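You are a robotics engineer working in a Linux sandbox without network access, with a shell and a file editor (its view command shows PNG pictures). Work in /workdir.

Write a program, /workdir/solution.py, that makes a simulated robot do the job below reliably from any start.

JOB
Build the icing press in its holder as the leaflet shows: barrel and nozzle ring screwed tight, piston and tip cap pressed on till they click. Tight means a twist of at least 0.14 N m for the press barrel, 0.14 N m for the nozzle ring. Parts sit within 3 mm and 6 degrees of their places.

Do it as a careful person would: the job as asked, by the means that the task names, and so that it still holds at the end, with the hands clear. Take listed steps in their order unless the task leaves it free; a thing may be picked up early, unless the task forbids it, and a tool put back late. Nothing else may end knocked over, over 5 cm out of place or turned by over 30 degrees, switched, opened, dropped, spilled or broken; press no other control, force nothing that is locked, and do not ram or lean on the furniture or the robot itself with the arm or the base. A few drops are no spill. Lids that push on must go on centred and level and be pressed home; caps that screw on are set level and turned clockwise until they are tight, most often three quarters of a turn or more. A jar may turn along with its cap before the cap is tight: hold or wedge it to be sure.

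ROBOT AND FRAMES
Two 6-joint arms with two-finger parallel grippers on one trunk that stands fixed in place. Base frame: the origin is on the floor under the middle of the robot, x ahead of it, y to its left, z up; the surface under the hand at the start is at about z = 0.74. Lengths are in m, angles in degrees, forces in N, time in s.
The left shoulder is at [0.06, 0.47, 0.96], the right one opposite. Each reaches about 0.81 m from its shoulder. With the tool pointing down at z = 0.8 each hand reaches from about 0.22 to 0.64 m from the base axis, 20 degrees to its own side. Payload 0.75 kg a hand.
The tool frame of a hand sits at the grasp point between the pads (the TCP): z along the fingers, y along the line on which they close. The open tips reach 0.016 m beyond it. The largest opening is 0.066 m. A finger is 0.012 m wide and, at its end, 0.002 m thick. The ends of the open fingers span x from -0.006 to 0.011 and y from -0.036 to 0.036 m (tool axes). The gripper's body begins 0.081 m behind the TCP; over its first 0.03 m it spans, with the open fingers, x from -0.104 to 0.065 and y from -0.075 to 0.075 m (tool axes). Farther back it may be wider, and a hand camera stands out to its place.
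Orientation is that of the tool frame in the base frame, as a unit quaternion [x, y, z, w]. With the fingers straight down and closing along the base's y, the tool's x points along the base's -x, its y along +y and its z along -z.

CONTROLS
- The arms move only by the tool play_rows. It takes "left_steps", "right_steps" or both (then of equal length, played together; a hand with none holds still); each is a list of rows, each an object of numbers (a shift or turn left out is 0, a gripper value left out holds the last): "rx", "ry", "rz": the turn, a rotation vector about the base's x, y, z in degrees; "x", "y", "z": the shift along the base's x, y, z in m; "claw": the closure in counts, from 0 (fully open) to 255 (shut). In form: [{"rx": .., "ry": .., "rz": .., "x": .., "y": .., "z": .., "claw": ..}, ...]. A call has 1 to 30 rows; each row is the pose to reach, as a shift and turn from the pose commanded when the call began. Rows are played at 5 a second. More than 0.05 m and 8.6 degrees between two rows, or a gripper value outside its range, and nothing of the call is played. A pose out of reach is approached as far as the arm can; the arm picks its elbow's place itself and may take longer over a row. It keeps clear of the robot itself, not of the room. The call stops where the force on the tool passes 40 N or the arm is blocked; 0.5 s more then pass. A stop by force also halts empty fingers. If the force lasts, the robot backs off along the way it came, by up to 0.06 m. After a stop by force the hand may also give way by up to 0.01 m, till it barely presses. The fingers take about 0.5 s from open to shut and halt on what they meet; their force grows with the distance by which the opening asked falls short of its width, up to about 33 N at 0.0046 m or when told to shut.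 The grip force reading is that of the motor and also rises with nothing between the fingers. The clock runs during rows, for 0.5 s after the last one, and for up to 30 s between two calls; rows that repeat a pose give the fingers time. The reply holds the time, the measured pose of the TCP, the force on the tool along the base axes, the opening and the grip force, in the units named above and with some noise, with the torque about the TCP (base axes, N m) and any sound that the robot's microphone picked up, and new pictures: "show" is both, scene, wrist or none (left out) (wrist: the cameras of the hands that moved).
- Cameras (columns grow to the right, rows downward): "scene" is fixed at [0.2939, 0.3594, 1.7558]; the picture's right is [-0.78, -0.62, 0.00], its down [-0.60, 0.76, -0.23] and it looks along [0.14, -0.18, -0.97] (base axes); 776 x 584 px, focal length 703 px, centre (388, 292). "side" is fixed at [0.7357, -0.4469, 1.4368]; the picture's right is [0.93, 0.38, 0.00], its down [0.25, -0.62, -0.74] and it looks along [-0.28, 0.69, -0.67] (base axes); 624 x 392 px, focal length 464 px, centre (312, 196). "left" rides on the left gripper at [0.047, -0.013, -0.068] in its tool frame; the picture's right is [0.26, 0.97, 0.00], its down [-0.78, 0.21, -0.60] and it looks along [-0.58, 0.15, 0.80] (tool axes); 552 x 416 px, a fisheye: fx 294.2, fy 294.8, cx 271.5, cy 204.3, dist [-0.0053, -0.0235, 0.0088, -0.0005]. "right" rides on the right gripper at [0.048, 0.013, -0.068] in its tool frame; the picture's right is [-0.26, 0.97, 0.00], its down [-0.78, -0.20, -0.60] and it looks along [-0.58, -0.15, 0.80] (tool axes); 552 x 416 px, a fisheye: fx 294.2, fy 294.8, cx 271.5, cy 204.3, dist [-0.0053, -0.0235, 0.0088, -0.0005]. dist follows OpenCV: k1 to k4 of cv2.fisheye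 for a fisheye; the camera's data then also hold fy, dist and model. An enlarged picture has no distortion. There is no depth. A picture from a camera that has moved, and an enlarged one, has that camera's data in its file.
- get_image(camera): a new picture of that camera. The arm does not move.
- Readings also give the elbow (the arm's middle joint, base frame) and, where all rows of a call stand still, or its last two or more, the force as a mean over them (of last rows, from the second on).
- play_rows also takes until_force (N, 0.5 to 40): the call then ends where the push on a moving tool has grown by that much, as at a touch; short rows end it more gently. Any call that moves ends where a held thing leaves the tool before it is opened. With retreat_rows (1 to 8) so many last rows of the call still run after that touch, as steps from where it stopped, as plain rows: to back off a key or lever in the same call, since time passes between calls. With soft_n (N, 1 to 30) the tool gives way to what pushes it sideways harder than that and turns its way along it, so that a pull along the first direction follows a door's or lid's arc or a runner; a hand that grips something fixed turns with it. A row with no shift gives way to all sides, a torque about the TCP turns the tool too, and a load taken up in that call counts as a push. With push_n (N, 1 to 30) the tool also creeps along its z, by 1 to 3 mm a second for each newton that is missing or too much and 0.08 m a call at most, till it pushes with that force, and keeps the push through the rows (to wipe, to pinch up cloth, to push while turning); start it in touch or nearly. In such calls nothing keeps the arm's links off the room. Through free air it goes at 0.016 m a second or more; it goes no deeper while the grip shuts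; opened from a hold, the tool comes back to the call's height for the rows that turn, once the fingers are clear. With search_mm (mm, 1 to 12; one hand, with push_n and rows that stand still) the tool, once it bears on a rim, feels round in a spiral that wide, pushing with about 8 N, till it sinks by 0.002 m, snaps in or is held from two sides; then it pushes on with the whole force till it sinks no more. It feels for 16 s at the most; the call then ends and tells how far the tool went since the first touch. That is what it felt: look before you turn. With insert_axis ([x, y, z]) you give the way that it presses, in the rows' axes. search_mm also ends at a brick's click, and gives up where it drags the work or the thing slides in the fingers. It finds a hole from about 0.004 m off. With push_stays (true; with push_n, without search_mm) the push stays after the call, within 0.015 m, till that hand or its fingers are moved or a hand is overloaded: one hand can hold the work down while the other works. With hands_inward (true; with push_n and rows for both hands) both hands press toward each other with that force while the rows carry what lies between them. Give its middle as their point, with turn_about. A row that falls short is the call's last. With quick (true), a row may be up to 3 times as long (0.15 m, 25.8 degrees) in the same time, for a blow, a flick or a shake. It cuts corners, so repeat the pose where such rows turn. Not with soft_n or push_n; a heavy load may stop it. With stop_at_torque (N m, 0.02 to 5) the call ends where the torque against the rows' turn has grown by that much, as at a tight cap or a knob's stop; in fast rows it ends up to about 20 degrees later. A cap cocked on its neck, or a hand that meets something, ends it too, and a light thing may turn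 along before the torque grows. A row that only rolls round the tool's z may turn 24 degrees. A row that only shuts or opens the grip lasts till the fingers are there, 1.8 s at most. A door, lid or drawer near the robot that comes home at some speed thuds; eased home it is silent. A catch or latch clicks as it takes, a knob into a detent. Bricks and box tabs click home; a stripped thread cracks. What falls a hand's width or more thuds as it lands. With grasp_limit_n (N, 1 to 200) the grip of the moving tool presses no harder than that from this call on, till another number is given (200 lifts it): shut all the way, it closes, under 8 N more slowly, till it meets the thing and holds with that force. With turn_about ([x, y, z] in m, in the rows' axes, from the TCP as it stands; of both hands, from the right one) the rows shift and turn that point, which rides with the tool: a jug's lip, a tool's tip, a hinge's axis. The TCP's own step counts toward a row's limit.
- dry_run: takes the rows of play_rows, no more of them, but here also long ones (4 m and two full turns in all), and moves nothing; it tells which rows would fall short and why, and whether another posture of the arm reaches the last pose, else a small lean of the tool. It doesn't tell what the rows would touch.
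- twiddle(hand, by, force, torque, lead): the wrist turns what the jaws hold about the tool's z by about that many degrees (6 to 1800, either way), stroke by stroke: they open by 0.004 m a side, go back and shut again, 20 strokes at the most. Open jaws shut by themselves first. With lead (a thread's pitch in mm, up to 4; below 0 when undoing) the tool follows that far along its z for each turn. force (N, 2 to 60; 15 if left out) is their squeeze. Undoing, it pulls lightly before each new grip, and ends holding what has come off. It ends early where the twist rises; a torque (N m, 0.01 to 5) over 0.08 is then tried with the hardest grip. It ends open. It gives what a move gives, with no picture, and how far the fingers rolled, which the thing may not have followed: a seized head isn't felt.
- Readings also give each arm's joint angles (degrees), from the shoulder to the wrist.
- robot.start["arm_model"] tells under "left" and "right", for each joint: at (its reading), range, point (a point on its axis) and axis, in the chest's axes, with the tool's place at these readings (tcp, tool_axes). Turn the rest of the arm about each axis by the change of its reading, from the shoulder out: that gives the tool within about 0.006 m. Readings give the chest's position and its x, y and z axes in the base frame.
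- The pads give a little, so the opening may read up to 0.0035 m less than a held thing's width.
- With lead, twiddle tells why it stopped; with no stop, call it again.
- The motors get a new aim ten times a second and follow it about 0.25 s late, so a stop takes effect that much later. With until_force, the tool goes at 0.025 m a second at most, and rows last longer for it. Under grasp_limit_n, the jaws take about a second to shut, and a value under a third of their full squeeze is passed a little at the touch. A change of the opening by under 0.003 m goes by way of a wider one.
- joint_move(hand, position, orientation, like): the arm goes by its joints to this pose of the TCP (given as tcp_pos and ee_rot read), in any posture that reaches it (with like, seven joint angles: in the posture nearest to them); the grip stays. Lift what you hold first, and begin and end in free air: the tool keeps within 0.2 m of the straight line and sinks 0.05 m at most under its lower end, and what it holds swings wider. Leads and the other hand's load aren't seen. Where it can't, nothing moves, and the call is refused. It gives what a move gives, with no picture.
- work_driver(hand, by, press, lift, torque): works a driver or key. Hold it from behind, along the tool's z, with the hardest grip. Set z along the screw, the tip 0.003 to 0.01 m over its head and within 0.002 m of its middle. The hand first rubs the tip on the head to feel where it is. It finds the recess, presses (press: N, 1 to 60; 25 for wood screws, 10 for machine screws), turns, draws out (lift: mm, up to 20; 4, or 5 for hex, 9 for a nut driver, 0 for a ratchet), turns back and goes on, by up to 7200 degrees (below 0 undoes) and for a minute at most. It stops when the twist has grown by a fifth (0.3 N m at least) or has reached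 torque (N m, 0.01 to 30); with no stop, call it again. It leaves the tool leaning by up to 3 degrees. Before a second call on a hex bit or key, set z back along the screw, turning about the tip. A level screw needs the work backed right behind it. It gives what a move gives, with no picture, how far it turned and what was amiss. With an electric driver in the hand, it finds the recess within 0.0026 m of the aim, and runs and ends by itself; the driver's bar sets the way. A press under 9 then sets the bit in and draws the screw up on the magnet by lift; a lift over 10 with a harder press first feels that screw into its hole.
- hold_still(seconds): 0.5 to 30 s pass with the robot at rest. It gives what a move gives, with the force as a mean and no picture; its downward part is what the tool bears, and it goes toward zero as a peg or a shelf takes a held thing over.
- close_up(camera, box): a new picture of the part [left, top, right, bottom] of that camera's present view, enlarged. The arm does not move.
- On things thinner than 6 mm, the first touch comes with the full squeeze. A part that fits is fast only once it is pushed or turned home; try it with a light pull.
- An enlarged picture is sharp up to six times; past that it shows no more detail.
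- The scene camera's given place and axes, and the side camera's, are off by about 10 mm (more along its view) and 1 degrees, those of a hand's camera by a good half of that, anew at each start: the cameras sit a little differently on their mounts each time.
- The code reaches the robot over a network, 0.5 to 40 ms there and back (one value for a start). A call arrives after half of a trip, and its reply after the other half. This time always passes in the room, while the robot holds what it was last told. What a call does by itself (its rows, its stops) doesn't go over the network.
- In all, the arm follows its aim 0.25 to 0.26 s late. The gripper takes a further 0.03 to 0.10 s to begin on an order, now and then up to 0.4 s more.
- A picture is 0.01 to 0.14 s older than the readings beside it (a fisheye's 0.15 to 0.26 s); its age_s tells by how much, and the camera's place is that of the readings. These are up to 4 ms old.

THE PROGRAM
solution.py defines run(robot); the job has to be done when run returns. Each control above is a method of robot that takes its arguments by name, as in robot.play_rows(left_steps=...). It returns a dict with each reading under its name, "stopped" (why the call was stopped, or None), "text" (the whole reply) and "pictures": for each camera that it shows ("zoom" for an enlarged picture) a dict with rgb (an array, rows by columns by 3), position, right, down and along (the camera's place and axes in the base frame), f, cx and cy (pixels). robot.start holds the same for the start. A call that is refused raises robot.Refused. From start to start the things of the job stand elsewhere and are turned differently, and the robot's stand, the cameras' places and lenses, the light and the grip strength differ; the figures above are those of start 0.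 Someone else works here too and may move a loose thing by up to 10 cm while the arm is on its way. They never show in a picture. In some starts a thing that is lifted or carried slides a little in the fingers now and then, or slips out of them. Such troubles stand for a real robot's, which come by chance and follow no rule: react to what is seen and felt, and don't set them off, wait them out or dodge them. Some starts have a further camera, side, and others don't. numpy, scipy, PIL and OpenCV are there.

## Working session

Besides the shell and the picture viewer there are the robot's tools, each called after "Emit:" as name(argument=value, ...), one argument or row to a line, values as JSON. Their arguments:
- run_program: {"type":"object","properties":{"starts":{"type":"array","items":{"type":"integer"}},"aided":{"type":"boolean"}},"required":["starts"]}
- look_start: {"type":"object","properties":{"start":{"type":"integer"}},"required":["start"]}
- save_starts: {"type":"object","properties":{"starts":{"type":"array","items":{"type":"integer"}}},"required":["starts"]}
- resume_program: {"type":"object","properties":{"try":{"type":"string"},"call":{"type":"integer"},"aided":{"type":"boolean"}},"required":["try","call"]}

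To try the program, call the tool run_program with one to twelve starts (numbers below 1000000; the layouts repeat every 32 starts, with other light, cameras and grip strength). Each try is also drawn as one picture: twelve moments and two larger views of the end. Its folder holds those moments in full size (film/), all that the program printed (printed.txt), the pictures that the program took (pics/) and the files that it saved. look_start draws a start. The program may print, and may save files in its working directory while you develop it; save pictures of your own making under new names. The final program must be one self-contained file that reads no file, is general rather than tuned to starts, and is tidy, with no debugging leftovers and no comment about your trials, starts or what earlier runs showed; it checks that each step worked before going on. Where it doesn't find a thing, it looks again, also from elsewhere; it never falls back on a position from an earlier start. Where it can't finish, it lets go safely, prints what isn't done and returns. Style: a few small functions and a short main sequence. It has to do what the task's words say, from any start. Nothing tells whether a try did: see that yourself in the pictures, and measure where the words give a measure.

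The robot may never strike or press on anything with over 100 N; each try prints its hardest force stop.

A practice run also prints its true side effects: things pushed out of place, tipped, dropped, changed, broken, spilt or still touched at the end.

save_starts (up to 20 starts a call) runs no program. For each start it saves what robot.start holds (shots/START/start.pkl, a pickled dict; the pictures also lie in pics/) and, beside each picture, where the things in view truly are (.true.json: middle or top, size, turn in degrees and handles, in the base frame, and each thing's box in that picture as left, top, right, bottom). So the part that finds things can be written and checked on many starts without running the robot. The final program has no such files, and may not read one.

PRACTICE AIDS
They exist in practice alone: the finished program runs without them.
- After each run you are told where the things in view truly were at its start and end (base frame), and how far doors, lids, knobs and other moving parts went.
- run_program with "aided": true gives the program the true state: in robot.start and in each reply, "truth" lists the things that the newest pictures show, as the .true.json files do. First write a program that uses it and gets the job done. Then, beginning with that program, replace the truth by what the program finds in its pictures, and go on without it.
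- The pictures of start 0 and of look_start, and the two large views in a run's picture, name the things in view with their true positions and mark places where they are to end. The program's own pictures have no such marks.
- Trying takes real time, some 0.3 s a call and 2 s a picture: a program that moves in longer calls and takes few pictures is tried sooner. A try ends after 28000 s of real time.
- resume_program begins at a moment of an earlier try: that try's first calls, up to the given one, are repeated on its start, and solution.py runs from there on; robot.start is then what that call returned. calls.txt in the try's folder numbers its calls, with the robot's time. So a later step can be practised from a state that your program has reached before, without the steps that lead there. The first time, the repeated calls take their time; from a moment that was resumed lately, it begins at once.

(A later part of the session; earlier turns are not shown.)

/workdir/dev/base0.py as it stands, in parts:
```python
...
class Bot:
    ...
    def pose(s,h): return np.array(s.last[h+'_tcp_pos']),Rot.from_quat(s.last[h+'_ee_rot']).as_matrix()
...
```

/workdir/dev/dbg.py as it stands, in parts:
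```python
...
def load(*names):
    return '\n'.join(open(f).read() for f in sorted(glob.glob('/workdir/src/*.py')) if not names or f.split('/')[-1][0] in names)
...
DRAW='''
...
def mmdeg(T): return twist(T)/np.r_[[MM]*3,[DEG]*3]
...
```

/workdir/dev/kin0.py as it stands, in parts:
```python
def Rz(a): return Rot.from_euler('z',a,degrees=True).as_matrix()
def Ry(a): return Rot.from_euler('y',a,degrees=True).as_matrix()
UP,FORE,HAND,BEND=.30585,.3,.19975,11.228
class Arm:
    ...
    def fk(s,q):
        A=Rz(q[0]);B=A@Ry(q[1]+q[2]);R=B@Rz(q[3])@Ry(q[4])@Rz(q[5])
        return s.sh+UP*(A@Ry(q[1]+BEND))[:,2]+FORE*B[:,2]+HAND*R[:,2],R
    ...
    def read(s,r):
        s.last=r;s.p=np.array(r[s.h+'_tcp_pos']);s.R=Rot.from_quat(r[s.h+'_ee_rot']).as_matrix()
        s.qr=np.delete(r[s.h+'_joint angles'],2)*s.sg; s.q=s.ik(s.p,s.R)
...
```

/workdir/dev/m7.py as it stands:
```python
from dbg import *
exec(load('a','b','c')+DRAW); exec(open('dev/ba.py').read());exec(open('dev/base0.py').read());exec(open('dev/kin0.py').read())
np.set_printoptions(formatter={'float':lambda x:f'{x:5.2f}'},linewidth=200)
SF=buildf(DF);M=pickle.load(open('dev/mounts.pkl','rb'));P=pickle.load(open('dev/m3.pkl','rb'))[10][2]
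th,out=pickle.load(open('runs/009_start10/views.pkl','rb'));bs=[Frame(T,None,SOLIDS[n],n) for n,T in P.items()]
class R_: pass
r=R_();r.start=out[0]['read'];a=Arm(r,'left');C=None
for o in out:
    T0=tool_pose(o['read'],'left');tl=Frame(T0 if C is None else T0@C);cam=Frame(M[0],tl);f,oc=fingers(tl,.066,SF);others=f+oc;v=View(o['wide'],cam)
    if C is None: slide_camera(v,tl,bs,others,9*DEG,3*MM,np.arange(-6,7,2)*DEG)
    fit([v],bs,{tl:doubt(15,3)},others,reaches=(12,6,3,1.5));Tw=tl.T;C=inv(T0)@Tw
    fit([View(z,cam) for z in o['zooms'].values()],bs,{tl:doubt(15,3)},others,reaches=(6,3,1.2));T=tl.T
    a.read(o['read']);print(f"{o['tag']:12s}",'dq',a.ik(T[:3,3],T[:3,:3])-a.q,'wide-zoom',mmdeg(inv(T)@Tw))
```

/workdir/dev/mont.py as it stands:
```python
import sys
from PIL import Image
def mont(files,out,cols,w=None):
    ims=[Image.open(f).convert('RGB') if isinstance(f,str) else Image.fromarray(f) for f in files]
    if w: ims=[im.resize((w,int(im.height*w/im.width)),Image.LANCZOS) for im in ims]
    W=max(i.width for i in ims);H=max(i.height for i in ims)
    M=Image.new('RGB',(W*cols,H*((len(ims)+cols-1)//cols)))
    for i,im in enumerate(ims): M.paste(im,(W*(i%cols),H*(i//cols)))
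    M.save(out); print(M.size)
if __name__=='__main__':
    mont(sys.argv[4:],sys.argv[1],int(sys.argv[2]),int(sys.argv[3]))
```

```bash
cd /workdir; python3 dev/m7.py
```

```text
0 1 fast     dq [ 1.85 -0.52  0.62 -3.39 -0.53  1.73] wide-zoom [-0.59  2.59 -0.65  0.02  0.07 -0.31]
0 1 later    dq [ 1.23 -0.44  0.54 -3.38 -0.41  1.69] wide-zoom [-0.34  0.20 -0.42  0.01  0.09 -0.04]
0 1 slow     dq [ 1.23 -0.48  0.59 -3.46 -0.39  1.71] wide-zoom [-0.20  0.10 -0.41 -0.02  0.07 -0.03]
0 -1 fast    dq [ 0.47 -0.44  0.59 -3.52 -0.44  1.80] wide-zoom [-0.19  0.05 -0.42 -0.03  0.04 -0.03]
0 -1 later   dq [ 1.27 -0.44  0.60 -3.51 -0.44  1.78] wide-zoom [-0.27  0.14 -0.45  0.02  0.08 -0.03]
0 -1 slow    dq [ 1.25 -0.46  0.59 -3.38 -0.48  1.73] wide-zoom [-0.29  0.14 -0.43  0.01  0.09 -0.02]
1 1 fast     dq [ 1.22 -0.17  0.64 -3.38 -0.57  1.68] wide-zoom [-0.13  0.19  0.53  0.07  0.20 -0.04]
1 1 later    dq [ 1.21 -0.51  0.67 -3.41 -0.56  1.59] wide-zoom [-0.25  0.14 -0.43  0.02  0.08 -0.03]
1 1 slow     dq [ 1.19 -0.50  0.68 -3.33 -0.58  1.62] wide-zoom [-0.23  0.19 -0.48  0.04  0.10 -0.03]
1 -1 fast    dq [ 1.20 -0.80  0.68 -3.30 -0.44  1.67] wide-zoom [-0.55  0.13 -1.70  0.02 -0.10 -0.00]
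1 -1 later   dq [ 1.20 -0.55  0.73 -3.34 -0.54  1.66] wide-zoom [-0.25  0.05 -0.41 -0.02  0.06 -0.04]
1 -1 slow    dq [ 1.25 -0.52  0.66 -3.47 -0.44  1.72] wide-zoom [-0.24  0.11 -0.39  0.00  0.08 -0.02]
3 1 fast     dq [ 1.20 -0.42  0.53 -3.27 -0.39  1.58] wide-zoom [-0.12  0.19 -0.44 -0.08  0.04  0.01]
3 1 later    dq [ 1.20 -0.43  0.53 -3.41 -0.39  1.72] wide-zoom [-0.16  0.04 -0.44 -0.04  0.06 -0.01]
3 1 slow     dq [ 1.20 -0.49  0.59 -3.34 -0.42  1.59] wide-zoom [-0.21  0.17 -0.42  0.01  0.07 -0.01]
3 -1 fast    dq [ 1.17 -0.43  0.50 -3.62 -0.46  1.54] wide-zoom [-0.31 -0.32 -0.35  0.11  0.06 -0.11]
3 -1 later   dq [ 1.20 -0.45  0.54 -3.34 -0.40  1.57] wide-zoom [-0.19  0.19 -0.43  0.03  0.07 -0.01]
3 -1 slow    dq [ 1.22 -0.44  0.56 -3.35 -0.39  1.68] wide-zoom [-0.22  0.11 -0.43  0.00  0.07 -0.03]
4 1 fast     dq [ 1.22 -0.43  0.50 -3.41  0.19  1.74] wide-zoom [-0.28  0.08 -0.52 -0.01  0.09 -0.03]
4 1 later    dq [ 1.27 -0.41  0.46 -3.49 -0.30  1.85] wide-zoom [-0.16 -0.04 -0.56 -0.04  0.07 -0.04]
4 1 slow     dq [ 1.22 -0.51  0.70 -3.32 -0.58  1.66] wide-zoom [-0.19  0.12 -0.44 -0.00  0.07 -0.03]
4 -1 fast    dq [ 1.27 -0.50  0.63 -3.48 -0.49  1.85] wide-zoom [-0.11  0.06 -0.43 -0.02  0.05 -0.01]
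4 -1 later   dq [ 1.27 -0.50  0.65 -3.46 -0.52  1.83] wide-zoom [-0.21  0.15 -0.45  0.01  0.07 -0.02]
4 -1 slow    dq [ 1.26 -0.43  0.53 -3.44 -0.35  1.81] wide-zoom [-0.15  0.03 -0.42 -0.02  0.05 -0.02]
5 1 fast     dq [ 1.14 -0.45  0.55 -3.19 -0.38  1.81] wide-zoom [-0.16  0.08 -0.53 -0.01  0.07  0.20]
5 1 later    dq [ 1.14 -0.46  0.55 -3.21 -0.36  1.49] wide-zoom [-0.20  0.07 -0.42 -0.01  0.06 -0.02]
5 1 slow     dq [ 1.23 -0.46  0.56 -3.46 -0.40  1.83] wide-zoom [-0.24  0.09 -0.46  0.00  0.08 -0.04]
5 -1 fast    dq [ 1.21 -0.47  0.61 -3.43 -0.46  1.49] wide-zoom [-0.25  0.15 -0.57  0.04  0.10 -0.17]
5 -1 later   dq [ 1.18 -0.49  0.68 -3.27 -0.50  1.52] wide-zoom [-0.21  0.12 -0.45  0.02  0.05 -0.02]
5 -1 slow    dq [ 1.20 -0.49  0.60 -3.36 -0.41  1.66] wide-zoom [-0.27  0.09 -0.41 -0.01  0.07 -0.03]
```

```bash
cd /workdir; cat > dev/m8.py <<'E'
from dbg import *
exec(load('a')+DRAW); exec(open('dev/ba.py').read());exec(open('dev/base0.py').read());exec(open('dev/kin0.py').read())
from scipy.optimize import least_squares
np.set_printoptions(formatter={'float':lambda x:f'{x:.2f}'},linewidth=250)
data=pickle.load(open('dev/m5.pkl','rb'))
class R_: pass
def model(a,q,x):
    p,R=a.fk(q);w=p-HAND*R[:,2];A=Rz(q[0]);B=A@Ry(q[1]+q[2]);C=B@Rz(q[3]);e=a.sh+UP*(A@Ry(q[1]+BEND))[:,2];m=w+.08*R[:,2]
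    tau=np.array([0,np.cross(m-a.sh,[0,0,-1])@A[:,1]/.5,np.cross(m-e,[0,0,-1])@A[:,1]/.3,np.cross(m-w,[0,0,-1])@B[:,2]/.08,np.cross(m-w,[0,0,-1])@C[:,1]/.08,0])
    p,R=a.fk(q+x[:6]+x[6:12]*tau+x[12:18]*np.radians(q-[0,30,70,0,60,0]));T=np.eye(4);T[:3,:3]=R;T[:3,3]=p+MM*(x[30]*(e-a.sh)/UP+x[31]*B[:,2])
    c=pose([.45,0,.8])
    return c@pose(x[18:21]*MM,x[21:24]*DEG)@inv(c)@T@pose(x[24:27]*MM,x[27:30]*DEG)
for name,sg in dict(off_G=[3]*6+[0]*12+[10]*3+[0]*3+[1]*3+[.5]*3+[0]*2,flex=[3]*6+[1]*6+[0]*6+[10]*3+[0]*3+[1]*3+[.5]*3+[0]*2,full=[3]*6+[1]*12+[10]*3+[1]*3+[1]*3+[.5]*3+[2]*2).items():
  sg=np.array(sg,float);print(name)
  for (s,h),L in data.items():
    r=R_();r.start=L[0][0];a=Arm(r,h);Q=[]
    for i,(rd,qc,T,sc) in enumerate(L):
        if i in(1,6) or i>18: a.read(rd);Q.append((a.q,T))
    ix=np.flatnonzero(sg)
    def X(y): x=np.zeros(32);x[ix]=y*sg[ix];return x
    res=lambda y:np.array([mmdeg(inv(model(a,q,X(y)))@T) for q,T in Q])
    y=least_squares(lambda y:np.r_[(res(y)/[.5,.5,.5,.15,.15,.15]).ravel(),y],np.zeros(len(ix)),max_nfev=4).x
    print(' ',s,h,res(y).std(0),X(y) if name=='full' else '')
E
python3 dev/m8.py
```

```text
off_G
  10 left [0.55 0.51 0.71 0.11 0.13 0.14] 
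  10 right [0.49 0.39 0.71 0.13 0.15 0.21] 
  19 left [1.02 0.80 0.74 0.18 0.27 0.25] 
  19 right [1.53 0.92 1.00 0.19 0.45 0.30] 
  31 left [1.04 0.84 1.11 0.18 0.26 0.35] 
  31 right [0.91 0.66 0.85 0.13 0.18 0.14] 
flex
  10 left [0.53 0.49 0.71 0.11 0.13 0.14] 
  10 right [0.49 0.39 0.71 0.13 0.14 0.21] 
  19 left [1.00 0.80 0.73 0.17 0.25 0.26] 
  19 right [1.51 0.87 0.98 0.19 0.46 0.30] 
  31 left [0.98 0.82 1.11 0.17 0.24 0.36] 
  31 right [0.91 0.66 0.85 0.13 0.18 0.14] 
full
  10 left [0.49 0.46 0.62 0.11 0.11 0.13] [0.79 0.57 -0.22 -3.01 -0.18 1.27 -0.00 -0.31 0.37 0.22 -0.32 0.00 -0.26 0.11 -0.05 -0.21 -0.23 -0.17 0.83 -0.25 7.06 -0.50 -0.19 0.08 -0.44 0.61 0.60 0.21 0.01 0.04 -0.83 -0.78]
  10 right [0.40 0.39 0.62 0.11 0.12 0.19] [-0.20 0.18 0.78 1.98 -0.02 0.44 -0.00 -0.97 -0.18 -0.74 -0.01 0.00 -0.42 -0.01 -0.71 -0.56 -0.57 -0.24 0.53 -1.66 -2.01 0.06 0.28 0.14 -0.79 0.12 -0.02 0.01 -0.05 0.01 0.27 0.58]
  19 left [0.93 0.75 0.66 0.16 0.20 0.24] [0.33 0.32 -1.46 -2.92 -1.28 0.94 -0.00 -0.06 0.88 0.94 -0.18 0.00 -0.50 0.21 0.05 -0.22 -0.36 -0.45 -4.94 2.93 4.51 -0.16 0.14 0.23 -0.51 0.27 0.59 0.10 -0.29 0.03 -1.76 -0.14]
  19 right [1.55 0.84 0.87 0.16 0.44 0.24] [1.56 -0.42 1.17 -4.76 0.59 -2.44 0.00 -0.96 0.25 -1.00 0.20 -0.00 -0.34 0.10 -0.66 -0.84 -0.52 -0.50 4.34 5.16 -6.23 -0.46 0.00 0.16 -1.08 0.32 -0.26 -0.03 0.03 -0.07 -0.15 1.45]
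  31 left [0.89 0.78 0.97 0.15 0.26 0.34] [0.69 0.48 -1.24 -3.95 -0.34 -0.33 0.00 0.16 0.75 0.80 -0.18 0.00 -0.61 0.15 0.06 -0.20 -0.35 -0.35 -2.43 4.65 6.89 -0.22 0.01 -0.03 -0.81 0.04 0.57 -0.15 -0.31 -0.01 -1.77 1.46]
  31 right [0.87 0.65 0.60 0.13 0.13 0.11] [0.34 -0.19 -0.82 0.74 -1.28 -1.64 0.00 0.18 -0.02 -0.45 0.00 -0.00 -0.40 0.13 0.07 -0.62 -0.06 -0.35 -6.68 -1.89 -1.67 0.37 0.48 -0.38 -0.34 0.01 -0.23 -0.05 0.22 -0.05 -0.54 -0.52]
```

```bash
cd /workdir && ls . src dev runs && cat src/a_geometry.py src/b_things.py
```

```text
.:
dev
pics
runs
shots
solution.py
src
start0
view

dev:
ba.py
base0.py
dbg.py
dims.py
fr.py
kin0.py
layouts.py
m1.pkl
m1.py
m2.py
m3.pkl
m3.py
m4.py
m5.pkl
m5.py
m6.py
m7.py
m8.py
mont.py
mounts.pkl
reach.py

runs:
003_start0
004_start10
005_start10
005_start5
005_start8
006_start10
006_start5
007_start10
008_start10
008_start19
008_start31
009_start10

src:
a_geometry.py
b_things.py
c_vision.py
import itertools

import cv2
import numpy as np
from numpy.linalg import inv, norm
from scipy.spatial import ConvexHull
from scipy.spatial.transform import Rotation

MM, DEG = 1e-3, np.pi / 180
TABLE = 0.74


# ---------------------------------------------------------------- poses and solids

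def pose(place=(0, 0, 0), turn=(0, 0, 0)):
    """4x4 pose from a place and a rotation vector."""
    T = np.eye(4)
    T[:3, :3], T[:3, 3] = cv2.Rodrigues(np.array(turn, float))[0], place
    return T


def twist(T):
    """Place and rotation vector of a pose."""
    return np.r_[T[:3, 3], Rotation.from_matrix(T[:3, :3]).as_rotvec()]


def up(height):
    return pose((0, 0, height))


def yawed(angle):
    return pose(turn=(0, 0, angle))


def pitched(angle):
    return pose(turn=(0, angle, 0))


def apply(T, points):
    return np.asarray(points, float) @ T[:3, :3].T + T[:3, 3]


def unit(v):
    return v / (norm(v, axis=-1, keepdims=True) + 1e-12)


def dot(a, b):
    return (a * b).sum(-1)


def wrap(angle, period=2 * np.pi):
    return (angle + period / 2) % period - period / 2


def round_axis(radius, height, angles):
    return np.stack(np.broadcast_arrays(radius * np.cos(angles), radius * np.sin(angles), height), -1)


class Solid:
    """Samples along a solid's edges: corner, tangent, the two faces' normals, fillet, and whether it juts out.

    An edge whose fillet is given below 0 shows only where it lies on the outline.
    """

    def __init__(self, edges):
        columns = zip(*(np.broadcast_arrays(*edge) for edge in edges))
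        self.corner, self.tangent, self.first, self.second, fillet, juts = map(np.vstack, columns)
        self.fillet, self.creased, self.juts = abs(fillet[:, :1]), fillet[:, 0] >= 0, juts[:, 0]

    def contour(self, eye):
        """Rows of point, tangent, a point just outside, blur (0 on the outline) and whether it faces the eye."""
        ray, middle = self.corner - eye, self.first + self.second
        facing = (dot(self.first, ray) < 0).astype(int) + (dot(self.second, ray) < 0)
        across = unit(np.cross(self.tangent, ray))
        side = np.where(dot(across, middle) < 0, -1, 1)[:, None]
        outward = np.where((facing == 1)[:, None], side * across, unit(middle * [1, 1, 0.6]))
        point = self.corner + self.fillet * (outward - middle / (1 + dot(self.first, self.second))[:, None])
        blur = (facing == 2) * (0.15 * MM + 0.25 * self.fillet[:, 0])
        shows = (facing == 1) & self.juts | (facing == 2) & self.creased
        return np.c_[point, side * self.tangent, self.corner + 0.25 * MM * outward, blur, shows]


class Lathe(Solid):
    """A solid of revolution. The profile (radius, height, fillet in mm) runs up the outside, then inward."""

    def __init__(self, *profile):
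        profile = np.array(profile, float) * MM
        self.knots = profile[:, :2]
        self.steps = np.diff(self.knots, axis=0)
        self.normals = unit(self.steps[:, ::-1] * [1, -1])
        edges = []
        for (r, z, fillet), a, b in zip(profile[1:], self.normals, self.normals[1:]):
            phi = np.linspace(0, 2 * np.pi, 16 if r < 9 * MM else 48, endpoint=False)
            edges.append((round_axis(r, z, phi), round_axis(1, 0, phi + np.pi / 2), round_axis(*a, phi),
                          round_axis(*b, phi), fillet, a[0] * b[1] > a[1] * b[0]))
        super().__init__(edges)
        self.wall = np.array([[*(knot + share * step), *normal]
                              for knot, step, normal in zip(self.knots, self.steps, self.normals) if normal[0] > 0.8
                              for share in np.linspace(0, 1, 2 + int(norm(step) / (2.3 * MM)))[1:-1]])

    def contour(self, eye):
        r, z, nr, nz = np.tile(self.wall, (2, 1)).T
        side = np.repeat([1, -1], len(self.wall))
        cosine = (nr * r + nz * (z - eye[2])) / (nr * norm(eye[:2]) + 1e-9)
        phi = np.arctan2(eye[1], eye[0]) + side * np.arccos(cosine.clip(-1, 1))
        point = round_axis(r, z, phi)
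        limb = np.c_[point, -side[:, None] * round_axis(-nz, nr, phi), point + 0.25 * MM * round_axis(nr, nz, phi),
                     0 * r, abs(cosine) < 1]
        return np.vstack([super().contour(eye), limb])

    def hides(self, points, eye):
        """Whether the line from each point to the eye crosses the surface."""
        p, d = points[:, None], (eye - points)[:, None]
        (r, z), (dr, dz) = self.knots[:-1].T, self.steps.T + 1e-7
        base, slope = r * dz + dr * (p[..., 2] - z), dr * d[..., 2]
        a = dz ** 2 * dot(d[..., :2], d[..., :2]) - slope ** 2
        b = dz ** 2 * dot(p[..., :2], d[..., :2]) - base * slope
        c = dz ** 2 * dot(p[..., :2], p[..., :2]) - base ** 2
        with np.errstate(all="ignore"):
            t = (-b + np.multiply.outer([1, -1], np.sqrt(b * b - a * c))) / a
            share = (p[..., 2] + t * d[..., 2] - z) / dz
        return ((t > 0) & (t < 1) & (share > 0) & (share < 1)).any((0, 2))


class Block(Solid):
    """A convex solid from its corners (mm)."""

    def __init__(self, corners, fillet=0.0):
        hull = ConvexHull(np.array(list(corners), float) * MM)
        self.planes, edges = hull.equations, []
        for (i, k), j in np.ndenumerate(hull.neighbors):
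            first, second = self.planes[[i, j], :3]
            if i < j and first @ second < 0.985:
                a, b = hull.points[np.delete(hull.simplices[i], k)]
                count = 2 + int(1.9 * np.sqrt(norm(b - a) / MM) - 2.5)
                edges.append((np.linspace(a, b, max(count, 2))[1:-1], unit(b - a), first, second, fillet * MM, True))
        super().__init__(edges)

    def hides(self, points, eye):
        height = points @ self.planes[:, :3].T + self.planes[:, 3]
        rate = (eye - points) @ self.planes[:, :3].T + 1e-12
        t = -height / rate
        return np.where(rate < 0, t, 0).max(1).clip(0) < np.where(rate > 0, t, 1).min(1).clip(None, 1)


def box(xs, ys, zs, fillet=0.0):
    return Block(itertools.product(xs, ys, zs), fillet)


class Frame:
    """A pose that rides on a parent frame, with the solids that stand in it."""

    def __init__(self, local, parent=None, solids=(), name=""):
        self.local, self.parent, self.solids, self.name = local, parent, solids, name

    @property
    def T(self):
        return self.parent.T @ self.local if self.parent else self.local

    def put(self, T, parent=None):
        self.local, self.parent = inv(parent.T) @ T if parent else T, parent

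    def rides_on(self, other):
        return self is other or bool(self.parent and self.parent.rides_on(other))


# ---------------------------------------------------------------- the things of the job

SOFT = -0.01
SOLIDS = {
    "holder": [box((-80, 80), (-55, 55), (1.9, 23.65), 2.8),
               Lathe((21.4, 23.7, 0), (21.4, 28.4, -0.5), (17.85, 28.4, -0.5), (17.85, 23.7, 0)),
               *(box((44.05 * s, 60.05 * s), (-15.9, 15.9), (21, 55.85), 1.6) for s in (1, -1)),
               *(Block([(s * x, t * y, z) for x in (44.05, 60.05) for y, z in ((7.8, 54), (16.1, 54), (16.1, 68), (10.2, 68))], -1)
                 for s in (1, -1) for t in (1, -1))],
    "plunger": [Lathe((0, 0.9, 0), (17, 0.9, 0), (17, 16.2, 1.3), (4, 16.2, SOFT), (4, 95.5, SOFT), (2.8, 98, 0), (0, 98, 0))],
    "head": [Lathe((4.4, 1.1, 0), (27, 1.1, 0), (27, 9, 0), (26, 10, SOFT), (20.5, 10, SOFT), (20.5, 18.5, 0),
                   (19.1, 20, SOFT), (5.9, 20, SOFT), (4.4, 18.6, 0), (4.4, 1.1, 0)),
             box((-64, 64), (-8, 8), (0.5, 9), 1.9)],
    "piston": [Lathe((0, 1, 0), (19.55, 1, 0), (19.55, 8.1, 0), (13.55, 8.1, 0), (13.55, 16, SOFT), (12.05, 20, 0), (0, 20, 0))],
    "seal": [Lathe((14.3, 4, 0), (14.3, 1.2, 0), (20.3, 1.2, 0), (20.3, 6.8, 0), (19.1, 8, SOFT), (15.5, 8, SOFT),
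                   (14.3, 6.8, 0), (14.3, 4, 0))],
    "barrel": [Lathe((0, 1.15, 0), (27, 1.15, 0), (27, 13.3, 0), (26, 14.4, SOFT), (23.95, 14.4, 0), (23.95, 83.4, SOFT),
                     (25, 83.4, 0), (25, 89.2, 0), (24.1, 90.1, SOFT), (16.5, 90.1, SOFT), (16.5, 101.2, 0),
                     (15.7, 102, SOFT), (12.55, 102, SOFT), (12.55, 105.2, 0), (11.7, 106, SOFT), (9.7, 106, SOFT),
                     (8.9, 105.2, 0), (8.9, 90, SOFT), (0, 90, 0))],
    "nozzle": [Lathe((0, 0.75, 0), (16.25, 0.75, 0), (16.25, 3.8, 0.8), (14.3, 3.8, SOFT), (14.3, 11.2, SOFT),
                     (6.55, 40, SOFT), (0, 40, 0))],
    "ring": [Lathe((18, 0.95, 0), (22.1, 0.95, 0), (22.1, 18.05, 0.6), (14.8, 18.05, 0.5), (14.8, 15.85, 0),
                   (18, 15.85, SOFT), (18, 0.95, 0))],
    "cap": [Lathe((0, 0.9, 0), (13, 0.9, 0), (13, 19.9, 1.4), (0, 19.9, 0))],
}
```

```bash
cd /workdir && cat src/c_vision.py dev/kin0.py dev/base0.py dev/dbg.py
```

```text
# ---------------------------------------------------------------- pictures and edge fitting

class View:
    """A picture together with the frame of the camera that took it."""

    def __init__(self, picture, camera):
        self.camera, self.rgb = camera, picture["rgb"]
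        self.lab = cv2.cvtColor(self.rgb.astype(np.float32) / 255, cv2.COLOR_RGB2Lab)
        self.focal = np.array([picture["f"], picture.get("fy", picture["f"])])
        self.centre = np.array([picture["cx"], picture["cy"]]) - 0.5
        self.fisheye = picture["dist"] if picture.get("model") == "fisheye" else None
        self.size = np.array(self.lab.shape[1::-1])

    def project(self, points):
        p = apply(inv(self.camera.T), points)
        if self.fisheye is None:
            return self.centre + self.focal * p[..., :2] / np.maximum(p[..., 2:], 1e-4)
        angle = np.arctan2(norm(p[..., :2], axis=-1, keepdims=True), p[..., 2:])
        bend = np.polyval([*self.fisheye[::-1], 1], np.minimum(angle, 1.5) ** 2)
        return self.centre + self.focal * unit(p[..., :2]) * angle * bend

    def ray(self, pixel):
        """Direction in the room of a pixel."""
        flat = (np.asarray(pixel) - self.centre) / self.focal
        if self.fisheye is not None:
            angle = norm(flat)
            for _ in range(5):
                angle = norm(flat) / np.polyval([*self.fisheye[::-1], 1], angle ** 2)
            flat = unit(flat) * np.tan(angle)
        return self.camera.T[:3, :3] @ unit(np.r_[flat, 1])

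    def on_level(self, pixel, height):
        eye, ray = self.camera.T[:3, 3], self.ray(pixel)
        return eye + ray * (height - eye[2]) / min(ray[2], -0.02)

    def shows(self, pixels):
        inside = ((pixels > 3) & (pixels < self.size - 4)).all(-1)
        return inside if self.fisheye is None else inside & (norm((pixels - self.centre) / self.focal, axis=-1) < 1)

    def scale(self, points):
        """Pixels per metre at these points."""
        return self.focal[0] / norm(points - self.camera.T[:3, 3], axis=-1)


def hidden(points, eye, bodies):
    mask = np.zeros(len(points), bool)
    for body in bodies:
        back = inv(body.T)
        for solid in body.solids:
            mask |= solid.hides(apply(back, points), apply(back, eye))
    return mask


class Trace:
    """The edges of one body that a view should show, and the picture's edges found near them."""

    def __init__(self, view, body, others=()):
        self.view, self.body = view, body
        eye = view.camera.T[:3, 3]
        rows = np.vstack([solid.contour(apply(inv(body.T), eye)) for solid in body.solids])
        keep = np.flatnonzero((rows[:, 10] > 0) & view.shows(view.project(apply(body.T, rows[:, :3]))))
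        self.keep = keep[~hidden(apply(body.T, rows[keep, 6:9]), eye, {body, *others})]
        self.points, self.tangents, self.blur = rows[self.keep, :3], rows[self.keep, 3:6], rows[self.keep, 9]
        self.pixels = self.now()
        along = unit(view.project(apply(body.T, self.points + 0.1 * MM * self.tangents)) - self.pixels)
        self.normals = along[:, ::-1] * [1, -1]
        self.scale = view.scale(apply(body.T, self.points))

    def now(self):
        return self.view.project(apply(self.body.T, self.points))

    def measure(self, reach):
        """Finds the picture's edges within reach (m) across each sample: their offsets (px) and clearness."""
        scale = np.median(self.scale)
        step = max(reach * scale / 12, 0.6)
        smooth = cv2.GaussianBlur(self.view.lab, (0, 0), max(0.6 * step, 0.7))
        across = self.pixels[:, None] + (step * np.arange(-14, 15))[:, None] * self.normals[:, None]
        along = (self.normals[:, ::-1] * [1, -1])[:, None] * max(0.25 * MM * scale, 0.7)
        strip = np.mean([cv2.remap(smooth, (across + k * along).astype(np.float32), None, cv2.INTER_LINEAR,
                                   borderMode=cv2.BORDER_REPLICATE) for k in range(-2, 3)], 0)
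        slope = norm(strip[:, 2:] - strip[:, :-2], axis=-1) / min(step, 1)
        before, peak, after = slope[:, :-2], slope[:, 1:-1], slope[:, 2:]
        grain = 0.3 + 3 * np.quantile(slope, 0.3)
        is_edge = (peak > before) & (peak >= after) & (peak > grain)
        self.offsets = step * (np.arange(-12, 13) + is_edge * (after - before) / (4 * peak - 2 * (before + after) + 1e-9))
        self.clearness = is_edge * peak ** 2 / (peak ** 2 + 3 * grain ** 2) * np.sqrt(peak / (peak.max(1, keepdims=True) + 1e-9))
        return self

    def misfit(self, slack):
        """For each sample, the way (m) to the likeliest edge, and how far that edge is believed."""
        moved = dot(self.now() - self.pixels, self.normals)
        gaps = (self.offsets - moved[:, None]) / self.scale[:, None]
        belief = self.clearness * np.exp(-0.5 * (gaps / self.spread(slack)[:, None]) ** 2)
        best = np.arange(len(gaps)), belief.argmax(1)
        return gaps[best], belief[best] / (belief[best] + 0.15)

    def spread(self, slack):
        return np.sqrt(slack ** 2 + self.blur ** 2 + (0.6 / self.scale) ** 2)

    def slopes(self, frames):
        """How the samples move across their edges (m) with a small twist of each frame."""
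        points = apply(self.body.T, self.points)
        pixels = self.view.project(points)
        pull = np.stack([dot(self.view.project(points + 1e-5 * axis) - pixels, self.normals)
                         for axis in np.eye(3)], 1) / (1e-5 * self.scale[:, None])
        columns = []
        for frame in frames:
            sign, T = self.body.rides_on(frame) - self.view.camera.rides_on(frame), frame.T
            columns += [sign * pull @ T[:3, :3], sign * np.cross(points - T[:3, 3], pull) @ T[:3, :3]]
        return np.hstack(columns)


def doubt(place, turn):
    """Standard deviations of a pose, from mm and degrees (one value or one for each axis)."""
    return np.r_[np.ones(3) * place * MM, np.ones(3) * turn * DEG] + 1e-7


def fit(views, bodies, doubts, others=(), reaches=(3, 1.2)):
    """Moves the frames in doubts till the bodies' edges match the views. Gives each body's share of edges seen."""
    frames, before = list(doubts), [frame.local for frame in doubts]
    stiffness = np.concatenate([doubts[frame] ** -2 for frame in frames])
    for reach in np.array(reaches) * MM:
        traces = [Trace(view, body, [*bodies, *others]) for view in views for body in bodies]
        traces = [trace.measure(reach) for trace in traces if len(trace.points) > 3]
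        for slack in reach * np.array([0.5, 0.35, 0.25, 0.18, 0.14, 0.14]):
            drift = np.concatenate([twist(inv(old) @ frame.local) for old, frame in zip(before, frames)])
            normal, pull = np.diag(stiffness), -stiffness * drift
            for trace in traces:
                gaps, belief = trace.misfit(slack)
                slopes, weight = trace.slopes(frames), 0.3 * belief / trace.spread(slack) ** 2
                normal += slopes.T @ (slopes * weight[:, None])
                pull += slopes.T @ (weight * gaps)
            for frame, step in zip(frames, np.linalg.solve(normal, pull).reshape(-1, 6)):
                frame.local = frame.local @ pose(step[:3], step[3:])
    seen = {body: np.concatenate([[0] * 8] + [trace.misfit(0.2 * MM)[1] for trace in traces if trace.body is body])
            for body in bodies}
    return {body: (belief > 0.5).mean() for body, belief in seen.items()}


class EdgeMap:
    """A view's edges at a coarse grain (px), sorted by direction, for sliding outlines over."""

    def __init__(self, view, grain):
        self.grain = max(grain, 1)
        small = cv2.resize(cv2.GaussianBlur(view.lab, (0, 0), 0.6 * self.grain), None,
                           fx=1 / self.grain, fy=1 / self.grain, interpolation=cv2.INTER_LINEAR)
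        gx, gy = cv2.Sobel(small, -1, 1, 0) / 4, cv2.Sobel(small, -1, 0, 1) / 4
        across = np.array([norm(gx * np.cos(a) + gy * np.sin(a), axis=-1) for a in np.arange(12) * 15 * DEG])
        strongest = across.max(0)
        level = 2 + 1.5 * cv2.GaussianBlur(strongest, (0, 0), 3)
        self.maps = ((across - 1.5 * np.roll(across, 6, 0)).clip(0) / (strongest + level)).astype(np.float32)

    def slide(self, traces, reach):
        """The best score of the traces' outline within reach (px), and the shift (px) that gives it."""
        cells = np.rint((np.vstack([t.pixels for t in traces]) + 0.5) / self.grain - 0.5).astype(int)
        normals = np.vstack([t.normals for t in traces])
        turns = np.rint(np.arctan2(normals[:, 1], normals[:, 0]) / (15 * DEG)).astype(int) % 12
        n, (_, height, width) = int(reach / self.grain) + 1, self.maps.shape
        total = np.zeros((2 * n + 1, 2 * n + 1), np.float32)
        for (x, y), turn in zip(cells.tolist(), turns.tolist()):
            x0, y0, x1, y1 = max(x - n, 0), max(y - n, 0), min(x + n + 1, width), min(y + n + 1, height)
            total[y0 - y + n:y1 - y + n, x0 - x + n:x1 - x + n] += self.maps[turn, y0:y1, x0:x1]
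        _, score, _, best = cv2.minMaxLoc(total)
        return score / (len(cells) + 10), (np.array(best) - n) * self.grain


def slide_body(view, body, starts, reach, grain):
    """Puts the body where, at the same height and within reach (m) of one of the poses, it matches best."""
    scale = view.scale(starts[0][:3, 3])
    edges, results = EdgeMap(view, grain * scale), []
    for start in starts:
        body.put(start)
        trace = Trace(view, body)
        if len(trace.points):
            score, shift = edges.slide([trace], reach * scale)
            middle = apply(start, trace.points.mean(0))
            results.append((score, pose(view.on_level(view.project(middle) + shift, middle[2]) - middle) @ start))
    score, best = max(results, key=lambda result: result[0], default=(0, starts[0]))
    body.put(best)
    return score


def slide_camera(view, carrier, bodies, others, reach, grain, rolls=(0,)):
    """Turns the frame that carries the camera, by up to reach (rad), till the bodies match best."""
    start, eye, middle = carrier.T, view.camera.T[:3, 3], np.mean([body.T[:3, 3] for body in bodies], 0)
    edges, results = EdgeMap(view, grain * view.scale(middle)), []
    for roll in rolls:
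        carrier.put(pose(eye, roll * unit(middle - eye)) @ pose(-eye) @ start)
        score, shift = edges.slide([Trace(view, body, [*bodies, *others]) for body in bodies], reach * view.focal[0])
        turn = np.cross(view.ray(view.project(middle) + shift), unit(middle - eye))
        results.append((score, pose(eye, turn) @ pose(-eye) @ carrier.T))
    score, best = max(results, key=lambda result: result[0])
    carrier.put(best)
    return score


def camera_pose(picture):
    T = pose(picture["position"])
    T[:3, :3] = Rotation.from_matrix(np.c_[picture["right"], picture["down"], picture["along"]]).as_matrix()
    return T
def Rz(a): return Rot.from_euler('z',a,degrees=True).as_matrix()
def Ry(a): return Rot.from_euler('y',a,degrees=True).as_matrix()
UP,FORE,HAND,BEND=.30585,.3,.19975,11.228
class Arm:
    def __init__(s,robot,h):
        s.r=robot;s.h=h;s.sg=np.array([-1,1,1,-1,1,-1]) if h=='left' else np.ones(6);s.sh=np.array([.06,.47 if h=='left' else -.47,.96])
        s.log=[];s.read(robot.start); s.qc=s.q.copy()
    def fk(s,q):
        A=Rz(q[0]);B=A@Ry(q[1]+q[2]);R=B@Rz(q[3])@Ry(q[4])@Rz(q[5])
        return s.sh+UP*(A@Ry(q[1]+BEND))[:,2]+FORE*B[:,2]+HAND*R[:,2],R
    def ik(s,p,R):
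        w=p-HAND*R[:,2]-s.sh;d=np.linalg.norm(w)
        e=np.degrees(np.arccos((d*d-UP**2-FORE**2)/(2*UP*FORE)))
        a=np.degrees(np.arctan2(np.hypot(*w[:2]),w[2])-np.arccos((d*d+UP**2-FORE**2)/(2*UP*d)))
        q=[np.degrees(np.arctan2(w[1],w[0])),a-BEND,e+BEND]
        return np.r_[q,Rot.from_matrix((Rz(q[0])@Ry(q[1]+q[2])).T@R).as_euler('ZYZ',degrees=True)]
    def read(s,r):
        s.last=r;s.p=np.array(r[s.h+'_tcp_pos']);s.R=Rot.from_quat(r[s.h+'_ee_rot']).as_matrix()
        s.qr=np.delete(r[s.h+'_joint angles'],2)*s.sg; s.q=s.ik(s.p,s.R)
    def sync(s,p,R):
        r=s.r.joint_move(hand=s.h,position=list(map(float,p)),orientation=list(Rot.from_matrix(R).as_quat()));s.read(r);s.qc=s.ik(np.array(p),R);return r
    def play(s,qs,claw=None,**k):
        p0,R0=s.fk(s.qc);rows=[]
        for q in qs:
            p,R=s.fk(q);rows.append(dict(zip(['x','y','z','rx','ry','rz'],map(float,np.r_[p-p0,Rot.from_matrix(R@R0.T).as_rotvec(degrees=True)]))))
            if claw is not None: rows[-1]['claw']=claw
        r=s.r.play_rows(**{s.h+'_steps':rows},**k);s.read(r);s.qc=np.array(qs[-1],float)
        if r['stopped']: print('STOP',r['stopped'])
        s.log.append((s.qc.copy(),s.q.copy(),s.qr.copy(),r[s.h+'_ft_force'],r[s.h+'_ft_torque'],r['time_s']));return r
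    def goq(s,q,**k):
        n=int(np.abs(q-s.qc).sum()/7)+1;qs=np.linspace(s.qc,q,n+1)[1:]
        n=max(n,int(np.abs(q-s.qc)[:3].sum()/4)+1);qs=np.linspace(s.qc,q,n+1)[1:]
        for i in range(0,n,30): r=s.play(qs[i:i+30],**k)
        return r
    def go(s,p,R,**k): return s.goq(s.ik(np.array(p),R),**k)
import numpy as np, pickle, time
from scipy.spatial.transform import Rotation as Rot
np.set_printoptions(precision=4,suppress=True,linewidth=200)
class Bot:
    def __init__(s,robot):
        s.r=robot; s.last=robot.start
    def pose(s,h): return np.array(s.last[h+'_tcp_pos']),Rot.from_quat(s.last[h+'_ee_rot']).as_matrix()
    def rows(s,h,rows,**k):
        s.last=s.r.play_rows(**{h+'_steps':rows},**k); return s.last
    def go(s,h,p,R=None,**k):
        p0,R0=s.pose(h)
        d=np.array(p)-p0; w=np.zeros(3) if R is None else Rot.from_matrix(R@R0.T).as_rotvec(degrees=True)
        n=int(max(np.linalg.norm(d)/0.035,np.linalg.norm(w)/7.5,1))+1
        r=s.rows(h,[dict(zip(['x','y','z','rx','ry','rz'],map(float,np.r_[d,w]*i/n))) for i in range(1,n+1)],**k)
        if r['stopped']: print('STOP',r['stopped'])
        return r
def tool(az,tilt):
    return (Rot.from_euler('z',az,degrees=True)*Rot.from_euler('y',180-tilt,degrees=True)).as_matrix()
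def proj(c,P):
    v=np.array(P)-c['position']; x,y,z=v@c['right'],v@c['down'],v@c['along']
    if 'dist' in c:
        r=np.hypot(x,y);t=np.arctan2(r,z);k=c['dist'];td=t*(1+k[0]*t**2+k[1]*t**4+k[2]*t**6+k[3]*t**8)
        return np.array([c['cx']+c['f']*td*x/r,c['cy']+c['fy']*td*y/r])
    return np.array([c['cx']+c['f']*x/z,c['cy']+c['f']*y/z])
def zoom(robot,name,c,P,size):
    u=proj(c,P); H,W=c['rgb'].shape[:2]; h=max(size*c['f']/np.linalg.norm(np.array(P)-c['position']),H/6)/2; w=h*W/H
    box=[max(0,u[0]-w),max(0,u[1]-h),min(W,u[0]+w),min(H,u[1]+h)]
    return robot.close_up(camera=name,box=[int(b) for b in box])
import glob,pickle,json,sys,time
sys.path.insert(0,'/workdir/dev')
from mont import mont
def load(*names):
    return '\n'.join(open(f).read() for f in sorted(glob.glob('/workdir/src/*.py')) if not names or f.split('/')[-1][0] in names)
NAMES={'press holder':'holder','plunger':'plunger','winged press head':'head','piston':'piston','piston seal':'seal','press barrel':'barrel','star nozzle':'nozzle','nozzle ring':'ring','tip cap':'cap'}
DRAW='''
np.set_printoptions(precision=2,suppress=True,linewidth=200)
def mmdeg(T): return twist(T)/np.r_[[MM]*3,[DEG]*3]
def draw(view,bodies,others=(),crop=None,size=500,gain=1.0):
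    tr=[Trace(view,b,[*bodies,*others]) for b in bodies]; tr=[t.measure(1.2*MM) for t in tr if len(t.points)>3]
    o,k=np.zeros(2),size/view.size.max()
    px=[t.pixels for t in tr if crop and t.body in crop]
    if px:
        px=np.vstack(px); w=np.ptp(px,axis=0).max()*1.15+10; o=(px.min(0)+px.max(0))/2-w/2; k=size/w
    im=cv2.warpAffine(view.rgb,np.array([[k,0,-k*o[0]],[0,k,-k*o[1]]]),(size,size),flags=cv2.INTER_CUBIC)
    im=np.ascontiguousarray((im*gain).clip(0,255).astype(np.uint8))
    for t in tr:
        g,b=t.misfit(.2*MM)
        for u,ok in zip(t.pixels,b>.5): cv2.circle(im,tuple(np.rint((u-o)*k*16).astype(int).tolist()),14,(0,255,0) if ok else (255,0,255),-1,cv2.LINE_AA,4)
    return im
def true_pose(t): return pose([*t['centre'][:2],t['foot_top_z'][0]],(0,0,t['yaw']*DEG))
'''
```

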